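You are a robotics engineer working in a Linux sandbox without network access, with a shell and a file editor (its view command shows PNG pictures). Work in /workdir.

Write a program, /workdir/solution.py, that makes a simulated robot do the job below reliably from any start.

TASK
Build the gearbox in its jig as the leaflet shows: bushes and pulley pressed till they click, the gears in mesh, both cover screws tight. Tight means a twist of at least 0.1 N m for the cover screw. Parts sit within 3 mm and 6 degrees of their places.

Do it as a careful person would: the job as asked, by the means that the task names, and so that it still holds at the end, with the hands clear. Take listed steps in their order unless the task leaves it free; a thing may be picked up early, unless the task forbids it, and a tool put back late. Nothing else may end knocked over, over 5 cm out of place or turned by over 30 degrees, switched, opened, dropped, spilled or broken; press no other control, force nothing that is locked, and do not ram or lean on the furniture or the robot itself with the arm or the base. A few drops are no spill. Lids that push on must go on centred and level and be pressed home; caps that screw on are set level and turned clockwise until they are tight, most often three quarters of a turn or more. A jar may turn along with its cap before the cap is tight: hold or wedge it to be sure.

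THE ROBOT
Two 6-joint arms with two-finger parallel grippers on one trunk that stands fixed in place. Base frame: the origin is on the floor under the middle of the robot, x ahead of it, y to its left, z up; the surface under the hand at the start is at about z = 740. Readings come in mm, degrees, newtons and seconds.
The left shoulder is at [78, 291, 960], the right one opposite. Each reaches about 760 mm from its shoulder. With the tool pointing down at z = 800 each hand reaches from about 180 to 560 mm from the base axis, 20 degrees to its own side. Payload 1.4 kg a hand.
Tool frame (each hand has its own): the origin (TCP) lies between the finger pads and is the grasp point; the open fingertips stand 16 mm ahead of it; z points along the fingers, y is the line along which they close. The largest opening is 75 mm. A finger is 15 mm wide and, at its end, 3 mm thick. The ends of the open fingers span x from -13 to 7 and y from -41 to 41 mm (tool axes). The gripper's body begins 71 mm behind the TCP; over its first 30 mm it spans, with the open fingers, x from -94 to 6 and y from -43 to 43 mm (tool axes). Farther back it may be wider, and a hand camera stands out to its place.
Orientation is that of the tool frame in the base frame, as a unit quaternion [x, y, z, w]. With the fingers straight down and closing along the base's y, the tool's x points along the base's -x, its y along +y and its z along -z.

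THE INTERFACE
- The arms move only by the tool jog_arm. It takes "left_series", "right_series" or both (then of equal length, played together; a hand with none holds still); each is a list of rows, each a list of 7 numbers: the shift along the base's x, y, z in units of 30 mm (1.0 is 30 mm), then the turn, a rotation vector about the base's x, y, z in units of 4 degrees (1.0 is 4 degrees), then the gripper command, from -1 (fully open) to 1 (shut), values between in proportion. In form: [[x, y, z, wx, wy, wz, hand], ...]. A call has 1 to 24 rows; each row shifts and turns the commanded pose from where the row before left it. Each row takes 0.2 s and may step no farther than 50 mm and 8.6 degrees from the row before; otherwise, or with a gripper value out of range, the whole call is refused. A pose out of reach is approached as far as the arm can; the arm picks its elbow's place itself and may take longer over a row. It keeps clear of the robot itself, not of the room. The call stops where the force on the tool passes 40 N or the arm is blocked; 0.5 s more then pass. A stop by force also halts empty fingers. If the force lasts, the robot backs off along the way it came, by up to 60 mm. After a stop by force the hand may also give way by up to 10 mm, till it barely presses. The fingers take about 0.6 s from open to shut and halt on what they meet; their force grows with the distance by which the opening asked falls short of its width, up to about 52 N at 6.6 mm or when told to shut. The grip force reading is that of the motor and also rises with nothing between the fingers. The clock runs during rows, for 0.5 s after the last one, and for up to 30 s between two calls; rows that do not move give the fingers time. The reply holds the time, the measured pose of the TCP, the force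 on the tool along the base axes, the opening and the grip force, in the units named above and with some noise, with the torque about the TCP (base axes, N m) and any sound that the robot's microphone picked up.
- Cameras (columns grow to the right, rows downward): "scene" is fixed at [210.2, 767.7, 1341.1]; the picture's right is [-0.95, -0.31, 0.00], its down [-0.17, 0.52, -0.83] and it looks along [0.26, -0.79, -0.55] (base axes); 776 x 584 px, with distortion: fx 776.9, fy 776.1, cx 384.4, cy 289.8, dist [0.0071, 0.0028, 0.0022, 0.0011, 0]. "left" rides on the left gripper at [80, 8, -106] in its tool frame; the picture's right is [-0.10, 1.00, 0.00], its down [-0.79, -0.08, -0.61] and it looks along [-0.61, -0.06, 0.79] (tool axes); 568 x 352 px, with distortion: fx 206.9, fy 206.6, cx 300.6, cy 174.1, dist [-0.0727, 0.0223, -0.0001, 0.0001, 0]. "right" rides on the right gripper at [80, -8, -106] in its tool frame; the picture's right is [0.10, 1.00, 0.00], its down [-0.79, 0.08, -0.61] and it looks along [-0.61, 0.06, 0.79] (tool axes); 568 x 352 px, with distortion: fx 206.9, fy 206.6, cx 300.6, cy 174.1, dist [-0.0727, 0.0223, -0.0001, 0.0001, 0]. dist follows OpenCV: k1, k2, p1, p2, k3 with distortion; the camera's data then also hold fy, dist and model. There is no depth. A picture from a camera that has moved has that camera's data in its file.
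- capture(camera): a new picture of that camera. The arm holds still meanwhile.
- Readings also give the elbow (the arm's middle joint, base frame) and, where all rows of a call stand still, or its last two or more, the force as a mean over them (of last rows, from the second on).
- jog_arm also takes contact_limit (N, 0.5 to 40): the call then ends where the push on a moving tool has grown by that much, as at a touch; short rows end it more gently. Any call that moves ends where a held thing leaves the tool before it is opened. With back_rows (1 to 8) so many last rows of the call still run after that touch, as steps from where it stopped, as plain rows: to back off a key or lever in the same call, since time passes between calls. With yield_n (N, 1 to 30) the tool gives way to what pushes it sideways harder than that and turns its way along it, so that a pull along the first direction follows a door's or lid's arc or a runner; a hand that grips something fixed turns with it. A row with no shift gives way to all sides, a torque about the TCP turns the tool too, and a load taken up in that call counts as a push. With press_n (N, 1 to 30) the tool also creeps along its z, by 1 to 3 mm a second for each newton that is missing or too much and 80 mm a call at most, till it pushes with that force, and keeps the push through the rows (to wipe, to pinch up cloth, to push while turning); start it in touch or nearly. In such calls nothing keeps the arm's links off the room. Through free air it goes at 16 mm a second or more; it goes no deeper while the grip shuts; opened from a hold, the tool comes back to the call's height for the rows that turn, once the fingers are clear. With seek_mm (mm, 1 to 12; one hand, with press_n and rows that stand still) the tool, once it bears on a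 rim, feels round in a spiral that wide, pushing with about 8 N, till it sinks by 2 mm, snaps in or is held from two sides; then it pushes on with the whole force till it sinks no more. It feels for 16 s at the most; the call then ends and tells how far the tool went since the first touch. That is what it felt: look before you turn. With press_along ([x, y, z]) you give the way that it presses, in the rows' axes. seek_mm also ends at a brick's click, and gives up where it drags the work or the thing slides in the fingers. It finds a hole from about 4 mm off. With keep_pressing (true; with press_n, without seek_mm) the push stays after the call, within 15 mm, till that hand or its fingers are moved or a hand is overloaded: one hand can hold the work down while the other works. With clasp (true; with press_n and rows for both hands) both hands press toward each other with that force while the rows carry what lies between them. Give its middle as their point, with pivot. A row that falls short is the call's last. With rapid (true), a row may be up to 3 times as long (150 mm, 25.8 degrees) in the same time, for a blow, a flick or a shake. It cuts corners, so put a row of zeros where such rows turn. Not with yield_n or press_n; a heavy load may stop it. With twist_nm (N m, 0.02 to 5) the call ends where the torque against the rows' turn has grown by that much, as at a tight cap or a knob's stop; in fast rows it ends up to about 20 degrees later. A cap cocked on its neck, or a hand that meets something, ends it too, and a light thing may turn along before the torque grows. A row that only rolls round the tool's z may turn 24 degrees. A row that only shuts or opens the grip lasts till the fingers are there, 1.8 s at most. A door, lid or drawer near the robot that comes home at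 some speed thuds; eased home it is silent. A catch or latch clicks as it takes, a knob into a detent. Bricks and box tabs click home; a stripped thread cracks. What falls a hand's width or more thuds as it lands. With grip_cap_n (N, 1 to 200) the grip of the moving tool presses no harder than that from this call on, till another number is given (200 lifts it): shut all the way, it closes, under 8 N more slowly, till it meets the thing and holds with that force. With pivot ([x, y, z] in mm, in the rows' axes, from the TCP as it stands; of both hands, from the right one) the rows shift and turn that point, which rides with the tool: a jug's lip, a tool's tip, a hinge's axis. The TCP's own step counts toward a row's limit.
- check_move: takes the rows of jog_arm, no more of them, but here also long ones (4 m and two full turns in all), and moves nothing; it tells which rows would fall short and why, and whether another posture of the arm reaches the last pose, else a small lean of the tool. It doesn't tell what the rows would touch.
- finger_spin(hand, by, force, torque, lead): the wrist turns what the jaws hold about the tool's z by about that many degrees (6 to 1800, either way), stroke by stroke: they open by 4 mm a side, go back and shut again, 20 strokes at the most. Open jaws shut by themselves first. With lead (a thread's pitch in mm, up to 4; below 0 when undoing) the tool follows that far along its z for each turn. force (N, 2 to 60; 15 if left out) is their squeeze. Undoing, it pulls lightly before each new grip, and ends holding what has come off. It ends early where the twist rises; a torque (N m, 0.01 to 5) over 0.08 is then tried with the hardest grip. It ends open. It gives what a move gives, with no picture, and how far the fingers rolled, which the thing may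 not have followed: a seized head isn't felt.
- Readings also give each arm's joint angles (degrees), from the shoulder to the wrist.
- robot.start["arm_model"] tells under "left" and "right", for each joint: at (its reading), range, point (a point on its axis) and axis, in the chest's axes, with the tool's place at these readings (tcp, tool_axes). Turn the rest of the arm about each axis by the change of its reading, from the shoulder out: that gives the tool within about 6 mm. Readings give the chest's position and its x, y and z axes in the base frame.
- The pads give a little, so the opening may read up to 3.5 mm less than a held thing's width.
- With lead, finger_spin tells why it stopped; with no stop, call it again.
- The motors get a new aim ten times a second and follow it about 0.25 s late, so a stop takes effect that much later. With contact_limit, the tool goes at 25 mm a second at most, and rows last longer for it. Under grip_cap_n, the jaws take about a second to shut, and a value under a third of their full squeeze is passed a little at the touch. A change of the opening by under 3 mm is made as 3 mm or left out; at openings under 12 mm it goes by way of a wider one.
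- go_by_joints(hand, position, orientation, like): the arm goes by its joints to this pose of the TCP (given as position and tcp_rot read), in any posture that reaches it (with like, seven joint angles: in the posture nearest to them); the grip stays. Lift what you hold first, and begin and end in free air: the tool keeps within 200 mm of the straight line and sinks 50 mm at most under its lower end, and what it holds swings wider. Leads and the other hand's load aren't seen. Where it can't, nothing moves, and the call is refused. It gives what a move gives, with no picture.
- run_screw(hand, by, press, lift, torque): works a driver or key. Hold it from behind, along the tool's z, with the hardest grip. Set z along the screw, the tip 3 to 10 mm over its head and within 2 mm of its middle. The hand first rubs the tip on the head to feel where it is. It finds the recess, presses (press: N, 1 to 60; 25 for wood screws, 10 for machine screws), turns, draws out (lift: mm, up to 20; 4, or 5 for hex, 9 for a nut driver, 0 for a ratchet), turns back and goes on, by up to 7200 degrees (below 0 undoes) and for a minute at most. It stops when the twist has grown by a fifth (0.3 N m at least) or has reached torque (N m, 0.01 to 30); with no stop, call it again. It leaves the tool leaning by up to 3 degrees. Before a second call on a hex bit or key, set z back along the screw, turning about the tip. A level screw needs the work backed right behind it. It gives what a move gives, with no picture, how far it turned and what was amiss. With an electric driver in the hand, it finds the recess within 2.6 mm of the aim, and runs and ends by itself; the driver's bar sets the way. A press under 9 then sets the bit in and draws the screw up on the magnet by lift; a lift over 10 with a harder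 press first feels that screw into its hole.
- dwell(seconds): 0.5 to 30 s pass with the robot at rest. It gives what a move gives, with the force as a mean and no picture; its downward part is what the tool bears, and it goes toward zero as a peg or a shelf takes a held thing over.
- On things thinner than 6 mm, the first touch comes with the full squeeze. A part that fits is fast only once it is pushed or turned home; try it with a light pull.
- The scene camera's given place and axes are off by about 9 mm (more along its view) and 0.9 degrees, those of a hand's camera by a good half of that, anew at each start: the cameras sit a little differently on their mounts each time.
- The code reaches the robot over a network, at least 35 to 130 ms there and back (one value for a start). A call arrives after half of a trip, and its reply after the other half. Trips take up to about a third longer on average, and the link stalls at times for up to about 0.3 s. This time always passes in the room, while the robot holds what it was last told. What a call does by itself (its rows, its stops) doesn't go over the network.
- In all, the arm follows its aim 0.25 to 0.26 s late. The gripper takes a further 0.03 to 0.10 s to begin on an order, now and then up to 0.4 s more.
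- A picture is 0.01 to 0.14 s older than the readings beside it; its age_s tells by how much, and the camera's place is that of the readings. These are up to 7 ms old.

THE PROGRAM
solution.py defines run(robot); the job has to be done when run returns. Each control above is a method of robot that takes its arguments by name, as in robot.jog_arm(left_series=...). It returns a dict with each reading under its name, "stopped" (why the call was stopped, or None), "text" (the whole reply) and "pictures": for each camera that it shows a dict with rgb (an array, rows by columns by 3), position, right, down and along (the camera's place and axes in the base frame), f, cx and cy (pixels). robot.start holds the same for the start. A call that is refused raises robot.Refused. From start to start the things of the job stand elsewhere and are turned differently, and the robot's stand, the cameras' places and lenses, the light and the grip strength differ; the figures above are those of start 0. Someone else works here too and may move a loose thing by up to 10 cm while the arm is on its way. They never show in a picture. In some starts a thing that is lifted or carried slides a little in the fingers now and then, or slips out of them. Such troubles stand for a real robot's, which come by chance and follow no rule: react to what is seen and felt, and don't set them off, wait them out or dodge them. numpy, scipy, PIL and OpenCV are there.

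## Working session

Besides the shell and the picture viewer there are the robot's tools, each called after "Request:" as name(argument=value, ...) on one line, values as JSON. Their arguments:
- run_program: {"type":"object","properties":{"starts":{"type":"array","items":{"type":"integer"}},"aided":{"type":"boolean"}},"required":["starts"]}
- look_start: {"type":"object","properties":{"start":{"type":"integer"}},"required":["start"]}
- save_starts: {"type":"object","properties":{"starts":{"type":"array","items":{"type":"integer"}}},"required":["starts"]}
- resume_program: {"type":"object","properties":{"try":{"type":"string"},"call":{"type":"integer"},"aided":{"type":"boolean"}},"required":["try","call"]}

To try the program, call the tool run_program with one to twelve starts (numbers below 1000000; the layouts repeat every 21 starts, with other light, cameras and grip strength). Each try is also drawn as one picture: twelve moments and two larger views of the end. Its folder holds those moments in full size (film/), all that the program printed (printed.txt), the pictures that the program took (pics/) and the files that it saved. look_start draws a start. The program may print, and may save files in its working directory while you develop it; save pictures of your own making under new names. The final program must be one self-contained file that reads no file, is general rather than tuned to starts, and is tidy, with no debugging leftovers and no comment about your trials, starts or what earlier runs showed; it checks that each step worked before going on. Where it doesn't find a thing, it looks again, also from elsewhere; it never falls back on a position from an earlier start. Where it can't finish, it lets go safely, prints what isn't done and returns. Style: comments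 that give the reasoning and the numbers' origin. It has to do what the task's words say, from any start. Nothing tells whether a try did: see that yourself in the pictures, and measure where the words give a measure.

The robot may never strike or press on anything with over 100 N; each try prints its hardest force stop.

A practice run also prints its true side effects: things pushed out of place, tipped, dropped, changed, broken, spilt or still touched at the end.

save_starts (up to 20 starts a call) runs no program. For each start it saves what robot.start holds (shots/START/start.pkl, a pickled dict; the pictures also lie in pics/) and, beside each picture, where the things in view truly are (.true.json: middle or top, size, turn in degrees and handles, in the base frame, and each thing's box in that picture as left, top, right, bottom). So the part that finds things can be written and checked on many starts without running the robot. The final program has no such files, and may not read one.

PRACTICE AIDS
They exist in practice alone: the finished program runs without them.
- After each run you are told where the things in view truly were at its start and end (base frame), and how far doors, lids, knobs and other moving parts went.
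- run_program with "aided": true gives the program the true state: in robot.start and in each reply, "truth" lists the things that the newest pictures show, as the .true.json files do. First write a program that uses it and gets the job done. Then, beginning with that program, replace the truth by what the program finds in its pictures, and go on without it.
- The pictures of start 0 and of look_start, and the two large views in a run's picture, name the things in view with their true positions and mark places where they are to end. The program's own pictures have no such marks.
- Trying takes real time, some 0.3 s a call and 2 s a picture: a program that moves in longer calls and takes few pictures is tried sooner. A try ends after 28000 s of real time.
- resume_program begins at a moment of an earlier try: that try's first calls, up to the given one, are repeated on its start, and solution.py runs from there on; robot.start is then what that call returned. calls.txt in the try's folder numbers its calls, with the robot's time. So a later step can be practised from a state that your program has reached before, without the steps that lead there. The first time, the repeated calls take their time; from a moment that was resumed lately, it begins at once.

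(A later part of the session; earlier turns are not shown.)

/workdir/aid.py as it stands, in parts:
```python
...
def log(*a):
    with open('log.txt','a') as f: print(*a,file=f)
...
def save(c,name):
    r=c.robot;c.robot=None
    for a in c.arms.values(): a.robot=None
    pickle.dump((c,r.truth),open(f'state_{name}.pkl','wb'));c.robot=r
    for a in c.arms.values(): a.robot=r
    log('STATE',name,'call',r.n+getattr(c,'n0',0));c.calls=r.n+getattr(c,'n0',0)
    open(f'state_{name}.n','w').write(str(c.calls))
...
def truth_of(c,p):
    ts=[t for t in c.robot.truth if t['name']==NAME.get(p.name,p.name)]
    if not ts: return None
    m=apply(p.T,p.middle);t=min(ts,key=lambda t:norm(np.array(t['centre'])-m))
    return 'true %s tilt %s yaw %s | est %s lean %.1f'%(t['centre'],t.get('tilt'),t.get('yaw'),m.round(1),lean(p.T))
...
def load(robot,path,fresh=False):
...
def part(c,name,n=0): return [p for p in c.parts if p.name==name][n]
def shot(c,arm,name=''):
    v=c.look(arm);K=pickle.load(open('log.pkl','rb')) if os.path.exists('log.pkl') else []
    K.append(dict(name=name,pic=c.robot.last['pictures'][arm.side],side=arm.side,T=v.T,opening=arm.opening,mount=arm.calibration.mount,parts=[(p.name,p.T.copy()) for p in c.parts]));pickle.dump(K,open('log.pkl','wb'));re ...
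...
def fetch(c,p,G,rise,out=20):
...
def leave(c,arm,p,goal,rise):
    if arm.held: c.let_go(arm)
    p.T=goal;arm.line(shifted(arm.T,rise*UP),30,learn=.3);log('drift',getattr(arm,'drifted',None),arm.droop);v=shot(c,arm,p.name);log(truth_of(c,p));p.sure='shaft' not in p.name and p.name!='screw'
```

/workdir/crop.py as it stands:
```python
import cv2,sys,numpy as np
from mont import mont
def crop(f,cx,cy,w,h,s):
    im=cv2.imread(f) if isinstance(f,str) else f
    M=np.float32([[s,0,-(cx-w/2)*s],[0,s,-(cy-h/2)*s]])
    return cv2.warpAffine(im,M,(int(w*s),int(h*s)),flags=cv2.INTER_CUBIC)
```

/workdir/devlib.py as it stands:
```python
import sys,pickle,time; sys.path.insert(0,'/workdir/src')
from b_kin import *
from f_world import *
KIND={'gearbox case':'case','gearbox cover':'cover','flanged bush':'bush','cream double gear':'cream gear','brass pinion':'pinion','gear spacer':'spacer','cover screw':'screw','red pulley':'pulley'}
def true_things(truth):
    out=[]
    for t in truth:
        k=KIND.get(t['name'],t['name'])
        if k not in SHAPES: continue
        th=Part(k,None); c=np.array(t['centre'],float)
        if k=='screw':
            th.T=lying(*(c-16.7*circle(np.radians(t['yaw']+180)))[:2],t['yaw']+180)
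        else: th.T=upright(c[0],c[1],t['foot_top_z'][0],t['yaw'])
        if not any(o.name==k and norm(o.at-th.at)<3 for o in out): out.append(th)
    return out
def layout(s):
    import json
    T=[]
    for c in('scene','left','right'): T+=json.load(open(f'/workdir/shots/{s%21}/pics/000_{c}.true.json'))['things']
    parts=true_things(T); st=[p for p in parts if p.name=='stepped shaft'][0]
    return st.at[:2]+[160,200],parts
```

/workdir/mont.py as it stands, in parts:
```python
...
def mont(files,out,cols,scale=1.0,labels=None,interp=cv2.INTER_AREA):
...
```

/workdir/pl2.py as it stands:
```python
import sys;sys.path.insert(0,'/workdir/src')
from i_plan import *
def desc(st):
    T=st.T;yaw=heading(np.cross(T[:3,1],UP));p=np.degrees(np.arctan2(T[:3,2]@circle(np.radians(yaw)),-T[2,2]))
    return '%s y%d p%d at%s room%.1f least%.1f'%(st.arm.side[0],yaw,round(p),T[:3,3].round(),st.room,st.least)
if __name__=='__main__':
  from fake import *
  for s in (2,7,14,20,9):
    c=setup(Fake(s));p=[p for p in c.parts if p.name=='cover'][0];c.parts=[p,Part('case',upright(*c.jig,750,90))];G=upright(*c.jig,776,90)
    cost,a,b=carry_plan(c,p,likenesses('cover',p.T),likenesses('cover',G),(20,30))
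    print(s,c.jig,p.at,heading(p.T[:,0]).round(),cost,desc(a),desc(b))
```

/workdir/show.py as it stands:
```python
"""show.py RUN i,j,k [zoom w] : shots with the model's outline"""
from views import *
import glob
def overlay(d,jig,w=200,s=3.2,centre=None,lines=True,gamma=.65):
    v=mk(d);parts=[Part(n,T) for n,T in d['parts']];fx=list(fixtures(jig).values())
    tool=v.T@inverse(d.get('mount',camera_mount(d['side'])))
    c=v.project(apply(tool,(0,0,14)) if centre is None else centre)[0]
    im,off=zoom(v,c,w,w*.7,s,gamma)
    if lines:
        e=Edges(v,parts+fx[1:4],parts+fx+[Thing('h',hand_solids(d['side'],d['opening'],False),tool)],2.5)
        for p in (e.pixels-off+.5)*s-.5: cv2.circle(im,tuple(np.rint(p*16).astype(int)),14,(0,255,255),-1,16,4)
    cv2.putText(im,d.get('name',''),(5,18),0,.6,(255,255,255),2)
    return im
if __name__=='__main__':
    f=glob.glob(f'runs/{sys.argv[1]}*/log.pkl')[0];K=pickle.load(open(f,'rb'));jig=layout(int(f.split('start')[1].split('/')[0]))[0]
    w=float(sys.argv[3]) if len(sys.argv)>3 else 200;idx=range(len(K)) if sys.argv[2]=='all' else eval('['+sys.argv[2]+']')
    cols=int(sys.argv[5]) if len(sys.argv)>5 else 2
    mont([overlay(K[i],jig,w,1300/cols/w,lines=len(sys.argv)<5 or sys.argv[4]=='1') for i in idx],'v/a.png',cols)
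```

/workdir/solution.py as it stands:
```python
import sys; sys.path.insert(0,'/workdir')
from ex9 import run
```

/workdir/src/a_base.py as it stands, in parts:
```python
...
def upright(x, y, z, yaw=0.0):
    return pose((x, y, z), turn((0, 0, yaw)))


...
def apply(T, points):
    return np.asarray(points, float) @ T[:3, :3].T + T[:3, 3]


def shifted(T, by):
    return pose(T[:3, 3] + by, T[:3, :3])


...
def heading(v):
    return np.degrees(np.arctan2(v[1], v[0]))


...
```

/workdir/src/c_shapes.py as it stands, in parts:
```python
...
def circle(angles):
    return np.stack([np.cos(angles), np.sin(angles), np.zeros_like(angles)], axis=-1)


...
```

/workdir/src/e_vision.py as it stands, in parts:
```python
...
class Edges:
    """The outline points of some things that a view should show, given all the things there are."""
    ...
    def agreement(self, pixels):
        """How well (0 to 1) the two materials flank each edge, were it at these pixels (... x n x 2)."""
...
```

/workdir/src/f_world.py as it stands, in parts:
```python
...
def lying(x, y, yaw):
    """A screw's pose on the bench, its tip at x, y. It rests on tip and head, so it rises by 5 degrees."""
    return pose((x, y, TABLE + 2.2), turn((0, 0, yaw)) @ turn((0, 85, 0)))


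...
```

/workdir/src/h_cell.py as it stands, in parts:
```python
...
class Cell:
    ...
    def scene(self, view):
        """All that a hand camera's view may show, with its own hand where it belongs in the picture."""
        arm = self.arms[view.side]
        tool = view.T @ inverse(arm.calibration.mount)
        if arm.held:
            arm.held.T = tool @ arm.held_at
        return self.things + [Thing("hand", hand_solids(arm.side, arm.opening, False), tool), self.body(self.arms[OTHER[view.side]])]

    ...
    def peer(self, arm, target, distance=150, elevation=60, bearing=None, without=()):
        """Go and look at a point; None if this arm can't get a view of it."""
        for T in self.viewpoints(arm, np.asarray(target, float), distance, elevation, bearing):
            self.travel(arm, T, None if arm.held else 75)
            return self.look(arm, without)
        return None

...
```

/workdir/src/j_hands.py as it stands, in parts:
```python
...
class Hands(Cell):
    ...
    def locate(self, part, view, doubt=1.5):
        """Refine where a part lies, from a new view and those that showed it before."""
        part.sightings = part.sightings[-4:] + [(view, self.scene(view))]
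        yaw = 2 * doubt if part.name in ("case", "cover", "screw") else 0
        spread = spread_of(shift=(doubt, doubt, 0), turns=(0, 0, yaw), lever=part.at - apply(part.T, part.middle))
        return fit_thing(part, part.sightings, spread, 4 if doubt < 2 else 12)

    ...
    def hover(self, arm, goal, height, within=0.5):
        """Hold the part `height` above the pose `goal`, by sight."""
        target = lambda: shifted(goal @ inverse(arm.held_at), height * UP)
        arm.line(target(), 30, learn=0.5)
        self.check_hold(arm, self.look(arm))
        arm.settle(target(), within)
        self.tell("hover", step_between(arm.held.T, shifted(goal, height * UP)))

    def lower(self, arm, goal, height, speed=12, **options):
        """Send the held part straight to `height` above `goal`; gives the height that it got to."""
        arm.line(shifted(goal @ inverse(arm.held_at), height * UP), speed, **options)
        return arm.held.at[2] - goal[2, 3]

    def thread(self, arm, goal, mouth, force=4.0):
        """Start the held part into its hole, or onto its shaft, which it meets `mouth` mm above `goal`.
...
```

```bash
cd /workdir && grep -v '^locate\|^in hand\|^lifted\|^opening' runs/020_start0/log.txt | cut -c1-200; python show.py 020 all 200 0 4
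```

```text
===== bush l y-7 p20 at[344. 279. 764.] room12.3 least0.4 l y-30 p20 at[538.  73. 776.] room6.3 least0.3 True
at grasp [ 1.11  0.12 -0.13 -0.01 -0.04 -0.11]
true [349.0, 279.0, 767.0] tilt 0 yaw 52.0 | est [349.2 279.2 767.3] lean 0.2
hover [-0.16 -0.6   0.08 -0.11  0.13  0.04]
try 0 [0. 0.] [0.99 0.31 5.28] [-1.16  0.27 -0.21] [ 2.6 -0.3  3.9]
0.2691463281612414
on top [ 1.06  0.49 -1.76 -0.12 -0.2  -0.15] [ 2.3 -1.7  1. ]
press 22 [-0.96  0.05 -2.54 -0.07  0.63 -0.21] [-5.4  2.6  0.4] []
press 30 [ 0.94  0.37 -1.4  -0.26  0.04 -0.29] [-0.6  0.3 -1.3] []
  !! jog_arm 36 ['heard: snap', 'stopped in row 7 (left hand): the arm was blocked; the commanded pose is now the measured one'] stopped in row 7 (left hand): the arm was blocked; the commanded pose i
press 36 [-2.62 -0.26 -5.11 -0.63  0.73 -0.2 ] [-2.6  2.5  1.8] ['snap']
True
drift [-5.88  3.61 -9.41  0.78  2.23  0.14] [ 0.23 -0.23 -0.35  0.51 -0.1  -0.06]
true [540.0, 72.0, 759.0] tilt 0 yaw 28.0 | est [540.   71.5 759. ] lean 0.0
===== bush l y-53 p25 at[336. -65. 764.] room12.4 least0.2 l y-30 p25 at[537.  42. 776.] room6.4 least0.3 True
at grasp [ 0.14 -0.04  0.37 -0.03 -0.05  0.12]
true [338.0, -68.0, 766.0] tilt 0 yaw -143.0 | est [337.7 -67.9 766.7] lean 0.1
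hover [ 1.07 -0.52 -1.33 -0.11 -0.23 -0.12]
try 0 [0. 0.] [-0.59 -0.03  3.07] [-1.81  0.11 -0.16] [-0.2 -0.1  3. ]
0.7520103058077439
on top [ 0.61 -0.78 -2.08 -0.06 -0.09 -0.25] [-0.2  0.   1.7]
  !! jog_arm 73 ['heard: snap'] None
press 22 [-2.23  0.68 -4.73  0.29  0.32 -0.3 ] [-3.5  2.6  1.2] ['snap']
True
drift [-5.88  3.61 -9.41  0.78  2.23  0.14] [ 0.26 -0.62 -0.81  1.03 -0.11  0.05]
true [540.0, 40.0, 759.0] tilt 0 yaw -120.0 | est [540.  40. 759.] lean 0.0
===== bush r y1 p35 at[ 529. -105.  763.] room12.6 least0.2 r y29 p35 at[536.   6. 775.] room6.3 least0.3 True
MOVED [-55.  28.   0.]
===== bush r y21 p30 at[475. -79. 764.] room9.9 least0.2 r y29 p30 at[536.   6. 776.] room6.5 least0.4 True
at grasp [-0.5   0.09 -0.06 -0.05 -0.08  0.03]
true [478.0, -76.0, 766.0] tilt 0 yaw -104.0 | est [478.4 -76.3 766.4] lean 0.5
hover [-0.17  1.56  0.84  0.29  0.1   0.18]
try 0 [0. 0.] [ 0.62 -0.01  6.08] [-1.02 -1.29  0.62] [1.9 0.7 4.5]
1.4080599388253177
on top [ 0.16  0.61 -1.23  0.13 -0.12  0.09] [ 0.  -0.3  0.4]
  !! jog_arm 112 ['heard: snap'] None
press 22 [ 2.96  2.6   1.64  0.47 -0.66  0.13] [-3.2 -1.6  0.8] ['snap']
True
drift None [ 0.06 -0.65  1.26 -0.8   0.02  0.16]
true [540.0, 8.0, 759.0] tilt 0 yaw -94.0 | est [540.    8.5 759. ] lean 0.0
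STATE bushes call 164
===== stepped shaft l y-60 p30 at[ 378. -156.  792.] room15.1 least0.3 l y-30 p30 at[536.  74. 800.] room16.6 least0.2 True
at grasp [ 0.33 -0.67 -0.42 -0.11 -0.19 -0.05]
true [380.0, -159.0, 797.0] tilt 0 yaw -90.0 | est [ 380.2 -160.3  797.1] lean 0.6
hover [ 0.63  0.13  0.19 -0.19 -0.08  0.17]
try 0 [0. 0.] [ 0.25 -1.34 12.11] [-1.    0.18  6.04] [ 0.5 -0.1  2.4]
-0.33621024177784875 [0.2 0.3 3.1]
drift [-5.88  3.61 -9.41  0.78  2.23  0.14] [ 0.26 -0.7  -0.78  1.08 -0.24  0.02]
true [540.0, 72.0, 782.0] tilt 0 yaw -60.0 | est [540.   71.5 782. ] lean 0.0
===== short shaft l y-50 p35 at[ 412. -156.  790.] room12.5 least0.3 l y-30 p35 at[536.  43. 798.] room7.8 least0.2 True
at grasp [-0.44  0.66 -0.53  0.1  -0.09  0.16]
true [415.0, -161.0, 792.0] tilt 0 yaw -90.0 | est [ 415.5 -161.3  791.5] lean 0.5
hover [ 0.38 -0.09  0.41  0.06 -0.06  0.27]
try 0 [0. 0.] [-0.05 -0.27 11.06] [-0.67  0.96  3.58] [ 2.2 -0.6  1.9]
-0.22103936207167862 [-4.3  2.3  0.6]
drift [-5.88  3.61 -9.41  0.78  2.23  0.14] [ 0.28 -0.73 -0.85  1.26 -0.1   0.05]
true [539.0, 41.0, 775.0] tilt 0 yaw -70.0 | est [540.  40. 775.] lean 0.0
===== black shaft r y20 p35 at[ 445. -162.  794.] room21.6 least0.2 r y29 p35 at[536.   6. 802.] room14.1 least0.3 True
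at grasp [-1.12 -0.03 -0.48 -0.14  0.24  0.09]
true [451.0, -160.0, 803.0] tilt 0 yaw -89.0 | est [ 450.8 -159.7  802.8] lean 0.4
hover [-0.52 -0.4   0.52 -0.15  0.18  0.02]
try 0 [0. 0.] [ 2.38  1.02 15.71] [-1.34 -1.26  4.52] [1.2 0.6 0.3]
-0.44553384572975574 [-1.9 -1.4  1.2]
drift None [ 0.17 -0.32  0.47 -0.36  0.03  0.02]
true [540.0, 9.0, 785.0] tilt 0 yaw -78.0 | est [540.    8.5 785. ] lean 0.0
STATE shafts call 249
===== cream gear l y-36 p25 at[412.  27. 768.] room17.1 least0.2 l y-10 p25 at[537.  41. 794.] room5.9 least0.4 True
at grasp [-0.59  0.15  0.47 -0.2  -0.11 -0.11]
true [416.0, 25.0, 772.0] tilt 0 yaw 174.0 | est [415.6  25.3 772.1] lean 0.3
hover [ 0.16 -0.1  -0.31  0.18  0.02  0.08]
try 0 [0. 0.] [ 0.48  0.25 30.81] [-2.84  1.13 22.91] [ 1.3 -0.4  1.7]
-0.06114829010903122 [-1.7  1.5  1.8]
true [539.0, 41.0, 779.0] tilt 0 yaw -160.0 | est [538.8  40.3 779.4] lean 0.2
drift [-5.88  3.61 -9.41  0.78  2.23  0.14] [ 0.22 -0.64 -0.99  1.02 -0.05 -0.  ]
true [539.0, 40.0, 779.0] tilt 0 yaw -160.0 | est [540.  40. 779.] lean 0.0
===== pinion l y-62 p45 at[ 391. -205.  767.] room12.8 least0.2 l y-19 p45 at[534.  74. 793.] room5.9 least0.2 True
at grasp [-0.05  0.92 -0.68  0.17  0.19 -0.11]
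true [394.0, -211.0, 770.0] tilt 0 yaw 7.0 | est [ 393.6 -211.   770.8] lean 0.3
hover [-0.25  0.33 -0.7   0.05  0.16  0.03]
try 0 [0. 0.] [-0.64  0.1  42.66] [-4.69  1.33 33.86] [ 1.8 -0.3 -0.6]
0.49037037437778963 [-0.1  0.   2.9]
true [540.0, 72.0, 779.0] tilt 1 yaw 50.0 | est [540.2  72.  779.1] lean 0.4
STATE pinion call 296
drift [-5.88  3.61 -9.41  0.78  2.23  0.14] [ 0.3  -0.74 -0.51  0.84 -0.37 -0.03]
true [540.0, 72.0, 779.0] tilt 0 yaw 50.0 | est [540.   71.5 779. ] lean 0.0
```

View /workdir/v/a.png

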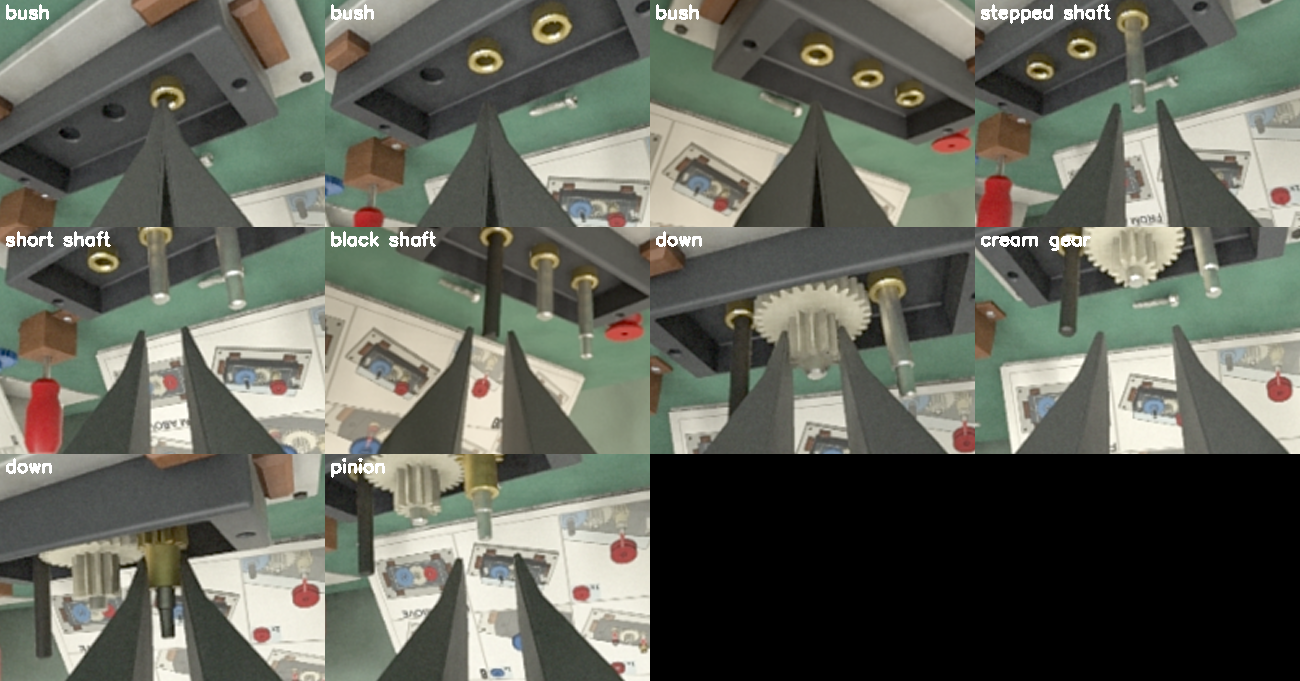

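```bash
cd /workdir
cat > ex10.py <<'E'
from aid import *
def run(robot):
    c=load(robot,'/workdir/runs/020_start0/state_pinion.pkl');arm=c.arms[c.arm];G=c.goal;p=arm.held
    for k in range(4):
        c.lower(arm,G,13,20);G=G@upright(0,0,0,7.5);c.lower(arm,G,12)
        log('twist',k,c.lower(arm,G,-3),arm.force);shot(c,arm,'down');log(truth_of(c,p),truth_of(c,part(c,'cream gear')))
        for w in(6,-6,14,-14,0):
            if arm.held.at[2]-G[2,3]<2: break
            log('  wiggle',w,c.lower(arm,G@upright(0,0,0,w),-3),arm.force)
    leave(c,arm,p,G,45)
    p=part(c,'spacer');arm,G=fetch(c,p,upright(c.jig[0],c.jig[1]-31.5,774),52)
    g=c.thread(arm,G,44);log(c.lower(arm,g,0),arm.force);shot(c,arm,'down');log(truth_of(c,p));leave(c,arm,p,shifted(G,-8*UP),45)
    p=part(c,'blue gear');arm,G=fetch(c,p,upright(c.jig[0],c.jig[1]-31.5,775),50)
    g=c.thread(arm,G,43);log(c.lower(arm,g,-3),arm.force);shot(c,arm,'down');log(truth_of(c,p))
    for w in(3,-3,7,-7,0):
        if arm.held.at[2]-G[2,3]<2: break
        log('  wiggle',w,c.lower(arm,G@upright(0,0,0,w),-3),arm.force)
    leave(c,arm,p,G,45)
    save(c,'gears')
    p=part(c,'cover');arm,G=fetch(c,p,upright(*c.jig,776,90),50);shot(c,arm,'over');log(truth_of(c,p))
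    c.goal=G;c.arm=arm.side;save(c,'cover_over')
    c.hover(arm,G,28);shot(c,arm,'hover');log(truth_of(c,p))
    for h in(18,10,4,-3):
        log(c.lower(arm,G,h),arm.force);shot(c,arm,'h%d'%h);log(truth_of(c,p))
    leave(c,arm,p,G,45)
    save(c,'cover')
E
sed -i 's/from ex[0-9]* import/from ex10 import/' solution.py
```

```text
(no output)
```

Request:
resume_program(try="020_start0", call=296, aided=true)

```text
start 0: the program ran to its end; ended at 552 s after 104 calls; force stops 0; side effects: none; picture: runs/021_start0/film.png
truly, at the start (base frame, mm): gearbox case middle [391.0, 157.0, 753.0], turned -94.0 degrees; stepped shaft middle [380.0, -160.0, 774.0], turned -90.0 degrees; short shaft middle [415.0, -160.0, 767.0], turned -90.0 degrees; black shaft middle [450.0, -160.0, 777.0], turned -90.0 degrees; brass pinion middle [394.0, -211.0, 753.0], turned 7.0 degrees; cream double gear middle [415.0, 25.0, 753.0], turned 174.0 degrees; gear spacer middle [403.0, -34.0, 744.0], turned 98.0 degrees; blue gear middle [612.0, -216.0, 748.0], turned -130.0 degrees; gearbox cover middle [556.0, 287.0, 751.0], turned 40.0 degrees; flanged bush middle [338.0, -68.0, 747.0], turned -143.0 degrees; flanged bush middle [347.0, 279.0, 747.0], turned 52.0 degrees; flanged bush middle [534.0, -105.0, 747.0], turned -109.0 degrees; cover screw middle [457.0, 132.0, 744.0], turned 156.0 degrees; cover screw middle [626.0, 36.0, 744.0], turned -154.0 degrees; red pulley middle [584.0, 177.0, 747.0], turned 82.0 degrees; long socket screw middle [384.0, -272.0, 806.0], turned -90.0 degrees
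truly, at the end (base frame, mm): gearbox case middle [540.0, 40.0, 763.0], turned -90.0 degrees; stepped shaft middle [540.0, 72.0, 782.0], turned -71.0 degrees; short shaft middle [539.0, 40.0, 775.0], turned -64.0 degrees; black shaft middle [542.0, 7.0, 785.0], turned -77.0 degrees; brass pinion middle [540.0, 72.0, 779.0], turned 80.0 degrees; cream double gear middle [560.0, 54.0, 785.0], turned -96.0 degrees; blue gear middle [542.0, 7.0, 785.0], turned -100.0 degrees; gearbox cover middle [545.0, 38.0, 800.0], turned -94.0 degrees; flanged bush middle [540.0, 40.0, 761.0], turned -95.0 degrees; flanged bush middle [540.0, 72.0, 759.0], turned 28.0 degrees; flanged bush middle [540.0, 8.0, 761.0], turned -93.0 degrees; cover screw middle [457.0, 133.0, 744.0], turned 89.0 degrees; cover screw middle [626.0, 36.0, 744.0], turned -154.0 degrees; red pulley middle [584.0, 177.0, 747.0], turned 82.0 degrees; red cross screwdriver middle [599.0, -110.0, 797.0], turned -90.0 degrees; long socket screw middle [384.0, -272.0, 806.0], turned -90.0 degrees
```

```bash
cd /workdir && grep -v '^locate\|^lifted\|^opening' runs/021_start0/log.txt | cut -c1-200; python show.py 021 all 240 0 4
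```

```text
twist 0 -2.0576560279292835 [-1.4  0.8  0.5]
true [541.0, 72.0, 779.0] tilt 0 yaw 57.0 | est [542.3  71.5 777.5] lean 3.9 true [557.0, 33.0, 784.0] tilt 75 yaw -140.0 | est [540.  40. 779.] lean 0.0
twist 1 -1.118681175161214 [-1.6  1.8 -0.3]
true [540.0, 71.0, 779.0] tilt 1 yaw 65.0 | est [541.5  71.3 777.5] lean 4.0 true [557.0, 33.0, 784.0] tilt 75 yaw -140.0 | est [540.  40. 779.] lean 0.0
twist 2 -1.7622011619914701 [-1.4  0.   0.8]
true [540.0, 71.0, 779.0] tilt 1 yaw 72.0 | est [541.7  71.6 777.4] lean 4.2 true [557.0, 33.0, 784.0] tilt 75 yaw -140.0 | est [540.  40. 779.] lean 0.0
twist 3 -1.958524752452945 [-3.9  3.4  0.3]
true [540.0, 71.0, 779.0] tilt 1 yaw 80.0 | est [541.   71.9 777.5] lean 4.4 true [557.0, 33.0, 784.0] tilt 75 yaw -140.0 | est [540.  40. 779.] lean 0.0
drift [-0.66  1.19 -2.2  -0.73 -3.69 -0.18] [ 0.3  -0.68 -0.54  0.87 -0.37 -0.02]
true [540.0, 71.0, 779.0] tilt 0 yaw 80.0 | est [540.   71.5 779. ] lean 0.0
===== spacer l y-42 p30 at[400. -31. 758.] room7.2 least0.2 l y-10 p30 at[536.   9. 792.] room5.8 least0.4 True
at grasp [-0.24  1.02 -0.67 -0.12  0.08  0.16]
in hand spacer 0.91 [-0.14  0.09 -0.01 -0.    0.13  0.01] cam 389 [ 0.14 -0.06 -0.14  0.01  0.06  0.05]
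true [402.0, -35.0, 765.0] tilt 0 yaw 98.0 | est [402.8 -34.9 764.7] lean 0.1
in hand spacer 0.89 [-0.12  0.03 -0.04 -0.01  0.12  0.  ] cam 550 [ 0.57  0.6   0.32 -0.13 -0.06  0.11]
in hand spacer 0.87 [-0.16  0.05 -0.02 -0.01  0.11  0.01] cam 577 [-0.47 -0.12  0.01 -0.05  0.01 -0.03]
hover [-0.15  0.7   0.08  0.13  0.03  0.02]
try 0 [0. 0.] [-2.19  0.36 39.9 ] [-2.67  1.35 33.97] [-0.4 -0.6  2.2]
2.6926638756585817 [ 1.1 -0.2  0.5]
true [539.0, 8.0, 782.0] tilt 1 yaw 130.0 | est [539.1   7.7 781.4] lean 0.5
drift [-0.66  1.19 -2.2  -0.73 -3.69 -0.18] [ 0.37  0.02 -1.38  1.48 -0.33  0.31]
true [540.0, 8.0, 771.0] tilt 0 yaw 131.0 | est [540.    8.5 770.5] lean 0.0
===== blue gear r y-10 p30 at[ 608. -215.  765.] room11.6 least0.4 r y20 p30 at[536.   7. 800.] room6.5 least0.6 True
at grasp [-0.75 -0.41 -0.52  0.05  0.27  0.03]
in hand blue gear 0.84 [ 0.18  0.25 -0.82 -0.02 -0.18  0.02] cam 145 [ 0.02 -0.27 -0.23 -0.04  0.04 -0.04]
true [611.0, -215.0, 766.0] tilt 0 yaw -130.0 | est [ 611.  -215.3  766.8] lean 0.1
in hand blue gear 0.8 [ 0.29  0.29 -0.81 -0.09 -0.16  0.06] cam 502 [ 0.06  0.19  0.87  0.05 -0.08 -0.04]
in hand blue gear 0.84 [ 0.24  0.21 -0.71 -0.04 -0.32  0.03] cam 531 [-0.11  0.08 -0.03 -0.03  0.01  0.06]
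hover [ 0.36  0.26  0.51  0.08 -0.26  0.02]
try 0 [0. 0.] [-0.88 -0.75 39.78] [-2.61 -1.85 31.24] [1.2 0.  1.7]
6.887756487811998 [1.  0.5 1.5]
true [541.0, 8.0, 790.0] tilt 0 yaw -100.0 | est [540.5   7.6 790.9] lean 0.7
  wiggle 3 0.31475558347415244 [-3.1 -1.2  0.5]
drift None [ 0.05 -0.37  0.72 -0.7   0.1   0.13]
true [541.0, 9.0, 784.0] tilt 0 yaw -95.0 | est [540.    8.5 783.5] lean 0.0
STATE gears call 367
===== cover l y40 p35 at[552. 284. 762.] room11.3 least0.4 l y-90 p35 at[540.  45. 798.] room11.3 least0.9 True
at grasp [-0.25  0.49 -0.23 -0.05 -0.11  0.07]
in hand cover 0.71 [-0.18 -0.23 -0.46  0.06 -0.12  0.12] cam 67 [ 0.03 -0.52  0.04 -0.01  0.01 -0.04]
true [559.0, 285.0, 772.0] tilt 0 yaw 39.0 | est [560.  284.6 772.1] lean 0.1
in hand cover 0.64 [ 0.06 -0.19 -0.68  0.32 -0.11 -0.07] cam 139 [-0.19 -0.35  0.07 -0.11  0.05 -0.  ]
true [540.0, 39.0, 841.0] tilt 1 yaw -90.0 | est [539.9  39.3 841.3] lean 1.1
STATE cover_over call 382
in hand cover 0.69 [ 0.03 -0.12 -0.71  0.26 -0.06 -0.12] cam 154 [-0.91 -0.28  0.07 -0.03  0.01 -0.02]
hover [-0.03 -0.15 -0.94  0.19  0.02 -0.  ]
true [540.0, 39.0, 817.0] tilt 0 yaw -90.0 | est [539.9  39.7 816.8] lean 0.2
21.490534152836858 [-3.   1.6 -1.1]
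true [542.0, 39.0, 809.0] tilt 1 yaw -90.0 | est [542.   39.2 809.4] lean 0.8
20.088080836594827 [-0.9 -0.2  2.9]
true [544.0, 38.0, 809.0] tilt 1 yaw -90.0 | est [543.7  38.3 808.2] lean 1.2
  !! jog_arm 98 ['heard: pop'] None
18.371363231811642 [-1.5  1.5  2.9]
true [548.0, 35.0, 807.0] tilt 3 yaw -90.0 | est [547.8  35.2 806.5] lean 2.5
17.37601224080106 [-5.6  1.9  3.6]
true [549.0, 35.0, 807.0] tilt 3 yaw -90.0 | est [548.3  34.8 806. ] lean 2.7
drift [-0.35 -1.23  3.5  -0.94 -0.92 -0.01] [ 0.35 -0.44 -0.98  0.57 -0.4   0.34]
true [545.0, 38.0, 800.0] tilt 10 yaw -94.0 | est [540.   40.  787.5] lean 0.0
STATE cover call 400
```

View /workdir/v/a.png

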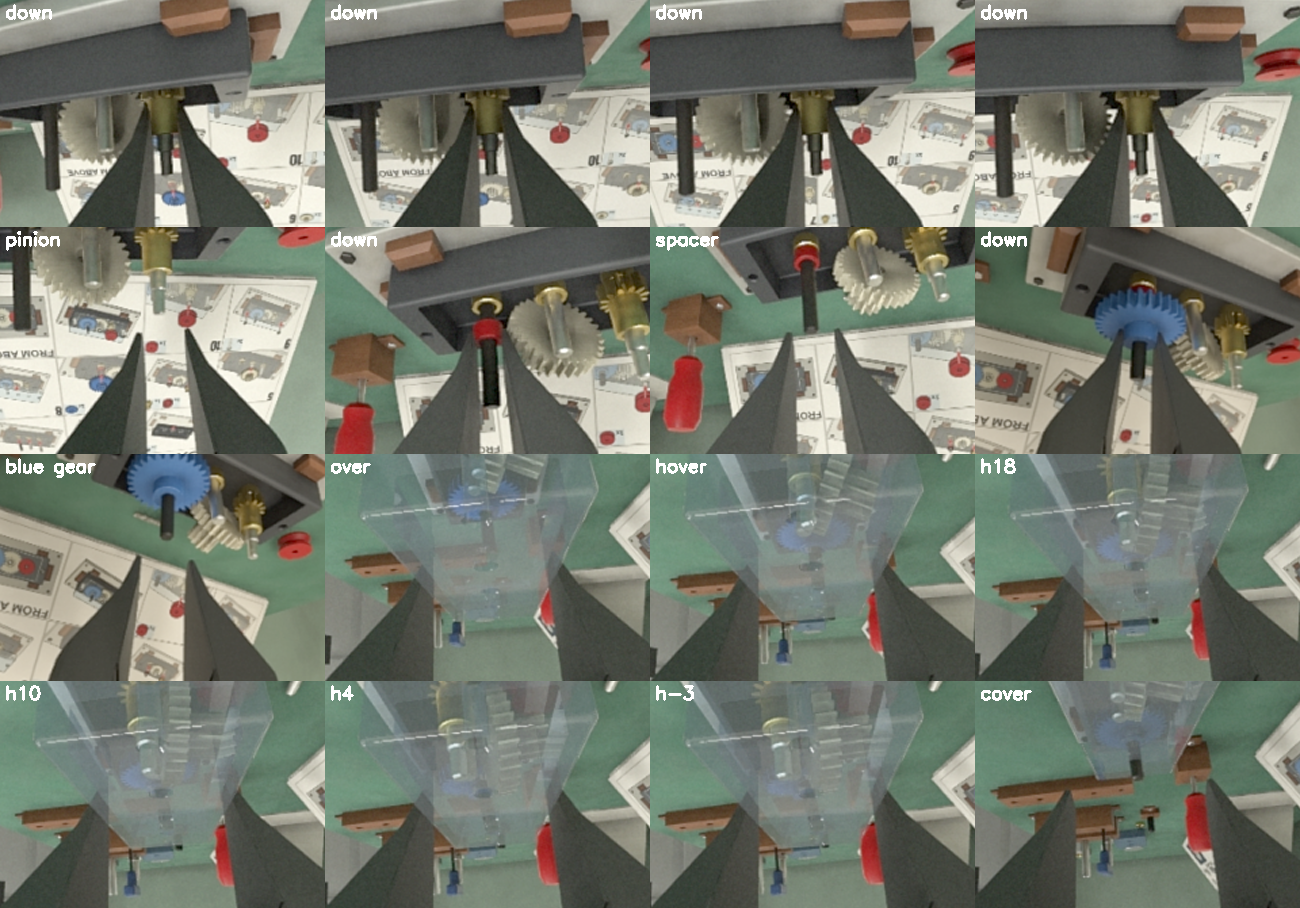

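```bash
cd /workdir
cat >> aid.py <<'E'
def orient(c,p,views):
    m=apply(p.T,p.middle);best=None
    for yaw in range(0,360,10):
        p.T=lying(*(m-16.7*circle(np.radians(yaw)))[:2],yaw);s=0
        for v in views:
            e=Edges(v,[p],c.scene(v),1.5)
            if len(e): s+=max(e.agreement(e.pixels+d).sum() for d in itertools.product((-1,0,1),repeat=2))
        if best is None or s>best[0]: best=s,p.T,yaw
    p.T=best[1];log('orient',best[0],best[2],c.locate(p,views[-1],2.5)[1],heading(p.T[:,2]))
E
cat > ex11.py <<'E'
from aid import *
def run(robot):
    c=load(robot,'/workdir/runs/016_start0/state_case.pkl')
    case=part(c,'case');case.T=upright(*c.jig,750,90)
    p=part(c,'cover');arm,G=fetch(c,p,upright(*c.jig,776,90),20);c.hover(arm,G,3);log(c.lower(arm,G,-2),arm.force);shot(c,arm,'down');log(truth_of(c,p))
    leave(c,arm,p,G,30)
    for n in(0,1):
        p=part(c,'screw',n);vs=[c.peer(arm,apply(p.T,p.middle),130,65,without=[p])];orient(c,p,vs);shot(c,arm,'screw')
    save(c,'cover')
E
sed -i 's/from ex[0-9]* import/from ex11 import/' solution.py
```

```text
(no output)
```

Request:
resume_program(try="016_start0", call=49, aided=true)

```text
start 0: the program ran to its end; ended at 124 s after 29 calls; force stops 0; side effects: none; picture: runs/022_start0/film.png
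truly, at the start (base frame, mm): gearbox case middle [391.0, 157.0, 753.0], turned -94.0 degrees; stepped shaft middle [380.0, -160.0, 774.0], turned -90.0 degrees; short shaft middle [415.0, -160.0, 767.0], turned -90.0 degrees; black shaft middle [450.0, -160.0, 777.0], turned -90.0 degrees; brass pinion middle [394.0, -211.0, 753.0], turned 7.0 degrees; cream double gear middle [415.0, 25.0, 753.0], turned 174.0 degrees; gear spacer middle [403.0, -34.0, 744.0], turned 98.0 degrees; blue gear middle [612.0, -216.0, 748.0], turned -130.0 degrees; gearbox cover middle [556.0, 287.0, 751.0], turned 40.0 degrees; flanged bush middle [338.0, -68.0, 747.0], turned -143.0 degrees; flanged bush middle [347.0, 279.0, 747.0], turned 52.0 degrees; flanged bush middle [534.0, -105.0, 747.0], turned -109.0 degrees; cover screw middle [457.0, 132.0, 744.0], turned 156.0 degrees; cover screw middle [626.0, 36.0, 744.0], turned -154.0 degrees; red pulley middle [584.0, 177.0, 747.0], turned 82.0 degrees; long socket screw middle [384.0, -272.0, 806.0], turned -90.0 degrees
truly, at the end (base frame, mm): gearbox case middle [540.0, 40.0, 763.0], turned -90.0 degrees; stepped shaft middle [380.0, -160.0, 774.0], turned -90.0 degrees; short shaft middle [415.0, -160.0, 767.0], turned -90.0 degrees; black shaft middle [450.0, -160.0, 777.0], turned -90.0 degrees; brass pinion middle [394.0, -211.0, 753.0], turned 7.0 degrees; cream double gear middle [415.0, 25.0, 753.0], turned 174.0 degrees; gear spacer middle [403.0, -34.0, 744.0], turned 98.0 degrees; blue gear middle [612.0, -216.0, 748.0], turned -130.0 degrees; gearbox cover middle [540.0, 39.0, 787.0], turned -90.0 degrees; flanged bush middle [338.0, -68.0, 747.0], turned -143.0 degrees; flanged bush middle [347.0, 279.0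, 747.0], turned 52.0 degrees; flanged bush middle [534.0, -105.0, 747.0], turned -109.0 degrees; cover screw middle [457.0, 133.0, 744.0], turned 89.0 degrees; cover screw middle [626.0, 36.0, 744.0], turned -154.0 degrees; red pulley middle [584.0, 177.0, 747.0], turned 82.0 degrees; red cross screwdriver middle [599.0, -110.0, 797.0], turned -90.0 degrees
```

```bash
cd /workdir && grep -v '^lifted\|^opening' runs/022_start0/log.txt | cut -c1-200; python - <<'E'
from show import *
K=pickle.load(open('runs/022_start0/log.pkl','rb'));jig=np.array([540,40]);ims=[]
for i in(0,1): ims.append(overlay(K[i],jig,400,650/400))
for i,n in((2,0),(3,1)):
    T=[T for nm,T in K[i]['parts'] if nm=='screw'][n]
    ims.append(overlay(K[i],jig,100,6.5,centre=apply(T,(0,0,17))))
mont(ims,'v/a.png',2)
E
```

```text
===== cover l y40 p30 at[553. 284. 762.] room11.2 least0.4 l y-90 p30 at[540.  44. 798.] room11.2 least0.9 True
locate 62 [ 0.9  -0.57  0.55 -0.07 -0.08 -0.04] 0.5430711610486891 [ 0.95 -0.17 -0.   -0.    0.   -0.19]
locate 71 [ 0.37 -0.07  0.21 -0.01 -0.01 -0.  ] 0.6046931407942239 [ 0.08  0.03 -0.    0.   -0.   -0.03]
at grasp [-0.32 -0.   -0.   -0.01  0.13  0.06]
in hand cover 0.73 [-0.03 -0.1   0.1  -0.08  0.02  0.01] cam 64 [ 0.36 -0.2   0.12 -0.01 -0.01 -0.01]
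true [558.0, 286.0, 771.0] tilt 0 yaw 40.0 | est [558.8 285.6 771.6] lean 0.3
in hand cover 0.77 [ 0.18  0.05 -0.33  0.06  0.09  0.09] cam 195 [ 0.34  0.14  0.5  -0.07  0.03 -0.02]
in hand cover 0.75 [ 0.    0.07 -0.23  0.11  0.03  0.08] cam 245 [ 0.69  0.11  0.47 -0.01 -0.03 -0.08]
hover [ 0.14  0.12  0.97 -0.11 -0.17 -0.07]
0.3115530776974538 [-0.5 -0.4 -0.7]
true [540.0, 39.0, 788.0] tilt 0 yaw -90.0 | est [540.2  38.8 788.3] lean 0.4
drift None [ 0.12 -0.03 -0.25  0.36 -0.14 -0.01]
true [540.0, 39.0, 787.0] tilt 0 yaw -90.0 | est [540.   40.  787.5] lean 0.0
orient 77.96234 340 0.4215686274509804 -20.42109454931736
orient 65.5474 90 0.5189873417721519 93.8263752615133
STATE cover call 78
```

View /workdir/v/a.png

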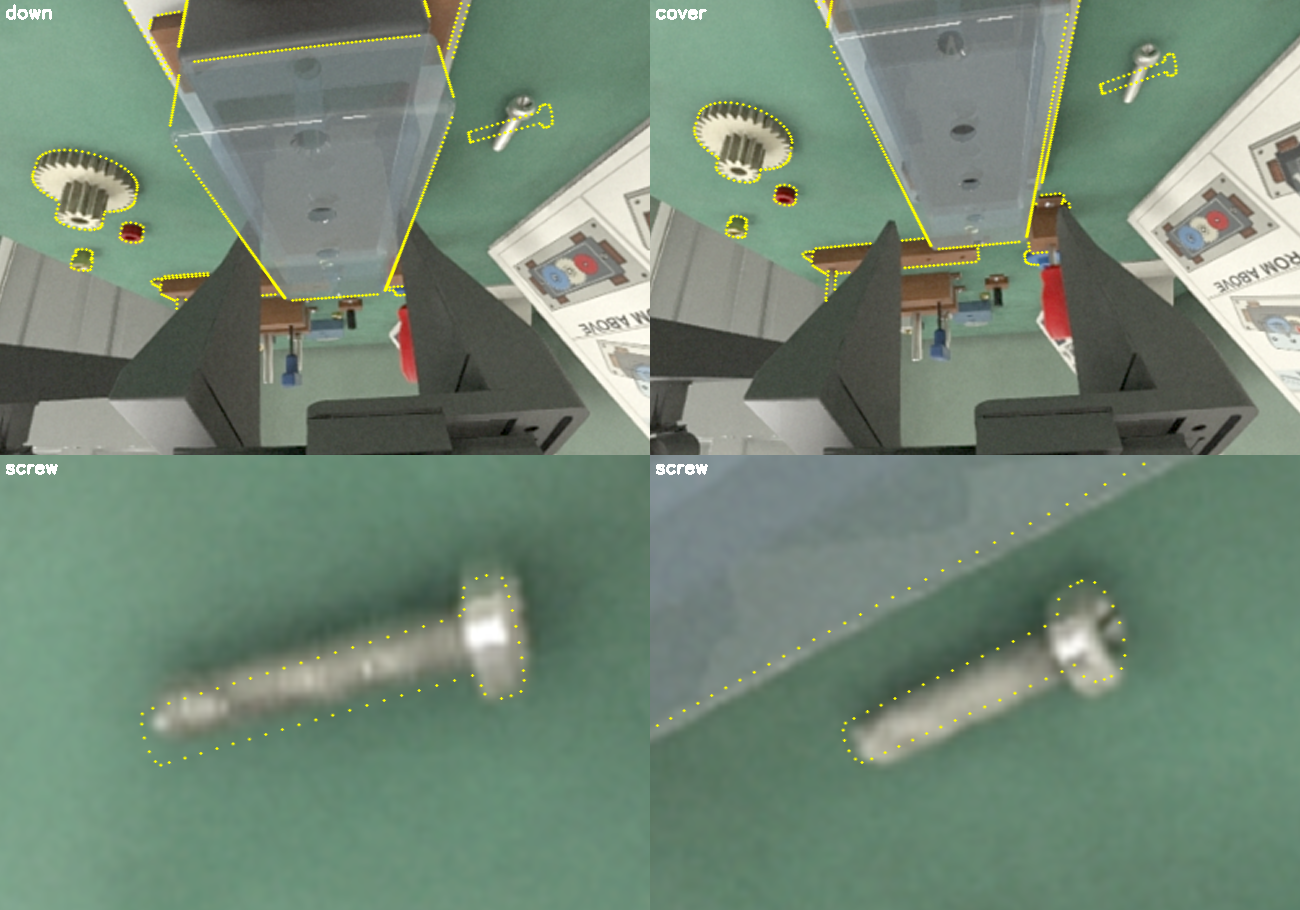

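```bash
cd /workdir && cat fing.py mont.py kin0.py | head -70; python - <<'E'
import cv2,numpy as np
from mont import mont
ims=[]
for s in (2,3,7,10,13,17,22,26,29,31,35,38):
    a=cv2.imread(f'shots/{s}/pics/000_scene.png')[120:584];b=cv2.imread(f'shots/{s}/pics/000_left.png')
    ims.append(np.vstack([cv2.resize(a,(340,203),interpolation=cv2.INTER_AREA),cv2.resize(b[:250],(340,150),interpolation=cv2.INTER_AREA)]))
cv2.imwrite('v/a.png',np.vstack([np.hstack(ims[i:i+4]) for i in (0,4,8)]))
E
```

```text
from aid import *
from crop import *
def draw(im,v,P,off,s,col,closed=False):
    p=(v.project(P)-off+.5)*s-.5;cv2.polylines(im,[np.rint(p*16).astype(np.int32)],closed,col,1,16,4)
def zoom(v,c,w,h,s,gamma=.6):
    off=np.rint(np.array(c)-[w/2,h/2]);im=(255*(v.rgb[:,:,::-1]/255.)**gamma).astype(np.uint8)
    M=np.float32([[s,0,(.5-off[0])*s-.5],[0,s,(.5-off[1])*s-.5]]);return cv2.warpAffine(im,M,(int(w*s),int(h*s)),flags=cv2.INTER_CUBIC),off
if __name__=='__main__':
  K=pickle.load(open('runs/010_start0/log.pkl','rb'));ims=[]
  for k in [k for k in K if 'other' in k][:8]:
    v=View(k['pic'],'right');v.T=k['T'];T,o=k['other']
    near=np.sign(apply(inverse(T),v.eye)[1]);y=near*o/2
    s=3;im,off=zoom(v,v.project(apply(T,[-10,y,-15]))[0],160,160,s)
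    for g in range(-30,11,10): draw(im,v,apply(T,[[g,y,z] for z in range(-50,21,10)]),off,s,(0,255,255) if g==0 else (255,200,0))
    for g in range(-50,21,10): draw(im,v,apply(T,[[x,y,g] for x in range(-30,11,10)]),off,s,(0,255,255) if g==0 else (255,200,0))
    ims.append(im)
  mont(ims,'v/a.png',4)
import cv2,sys,numpy as np
def mont(files,out,cols,scale=1.0,labels=None,interp=cv2.INTER_AREA):
    ims=[cv2.imread(f) if isinstance(f,str) else f for f in files]
    ims=[cv2.resize(i,None,fx=scale,fy=scale,interpolation=interp) for i in ims]
    h=max(i.shape[0] for i in ims);w=max(i.shape[1] for i in ims)
    rows=(len(ims)+cols-1)//cols
    M=np.zeros((rows*h,cols*w,3),np.uint8)
    for k,i in enumerate(ims):
        r,c=divmod(k,cols);M[r*h:r*h+i.shape[0],c*w:c*w+i.shape[1]]=i
        if labels: cv2.putText(M,str(labels[k]),(c*w+5,r*h+18),cv2.FONT_HERSHEY_SIMPLEX,0.55,(0,255,255),2)
    cv2.imwrite(out,M)
import pickle,numpy as np,json
from scipy.spatial.transform import Rotation as Rot
def load(s): return pickle.load(open(f'/workdir/shots/{s}/start.pkl','rb'))
class Arm:
    def __init__(s,start,side):
        m=start['arm_model'][side]; keep=[0,1,3,4,5,6]
        c=np.array(start['chest position'])
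        s.at=np.array(m['at'])[keep]; s.rng=np.array(m['range'])[keep]
        s.pt=np.array(m['point'])[keep]+c; s.ax=np.array(m['axis'])[keep]; s.ax/=np.linalg.norm(s.ax,axis=1)[:,None]
        s.tcp=np.array(m['tcp'])+c; s.R=Rot.from_matrix(np.array(m['tool_axes']).T).as_matrix()
    def fk(s,q):
        R=np.eye(3);t=np.zeros(3);P=[];A=[]
        for i in range(6):
            P.append(R@s.pt[i]+t);A.append(R@s.ax[i])
            Ri=Rot.from_rotvec(s.ax[i]*np.radians(q[i]-s.at[i])).as_matrix()
            t=R@(s.pt[i]-Ri@s.pt[i])+t;R=R@Ri
        return R@s.tcp+t,R@s.R,np.array(P),np.array(A)
    def ik(s,p,R,q0=None,margin=0):
        q=s.at.copy() if q0 is None else np.array(q0,float)
        for it in range(60):
            pp,RR,P,A=s.fk(q)
            e=np.r_[p-pp,200*Rot.from_matrix(R@RR.T).as_rotvec()]
            if np.linalg.norm(e)<0.05: break
            J=np.vstack([np.cross(A,pp-P).T,200*A.T])
            dq=np.degrees(np.linalg.solve(J.T@J+25*np.eye(6),J.T@e))
            dq*=min(1,20/np.abs(dq).max())
            q=np.clip(q+dq,s.rng[:,0]+margin,s.rng[:,1]-margin)
        return q,np.linalg.norm(e)
def ori(yaw,pitch):
    return (Rot.from_euler('z',yaw,degrees=True)*Rot.from_euler('y',180-pitch,degrees=True)).as_matrix()
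```

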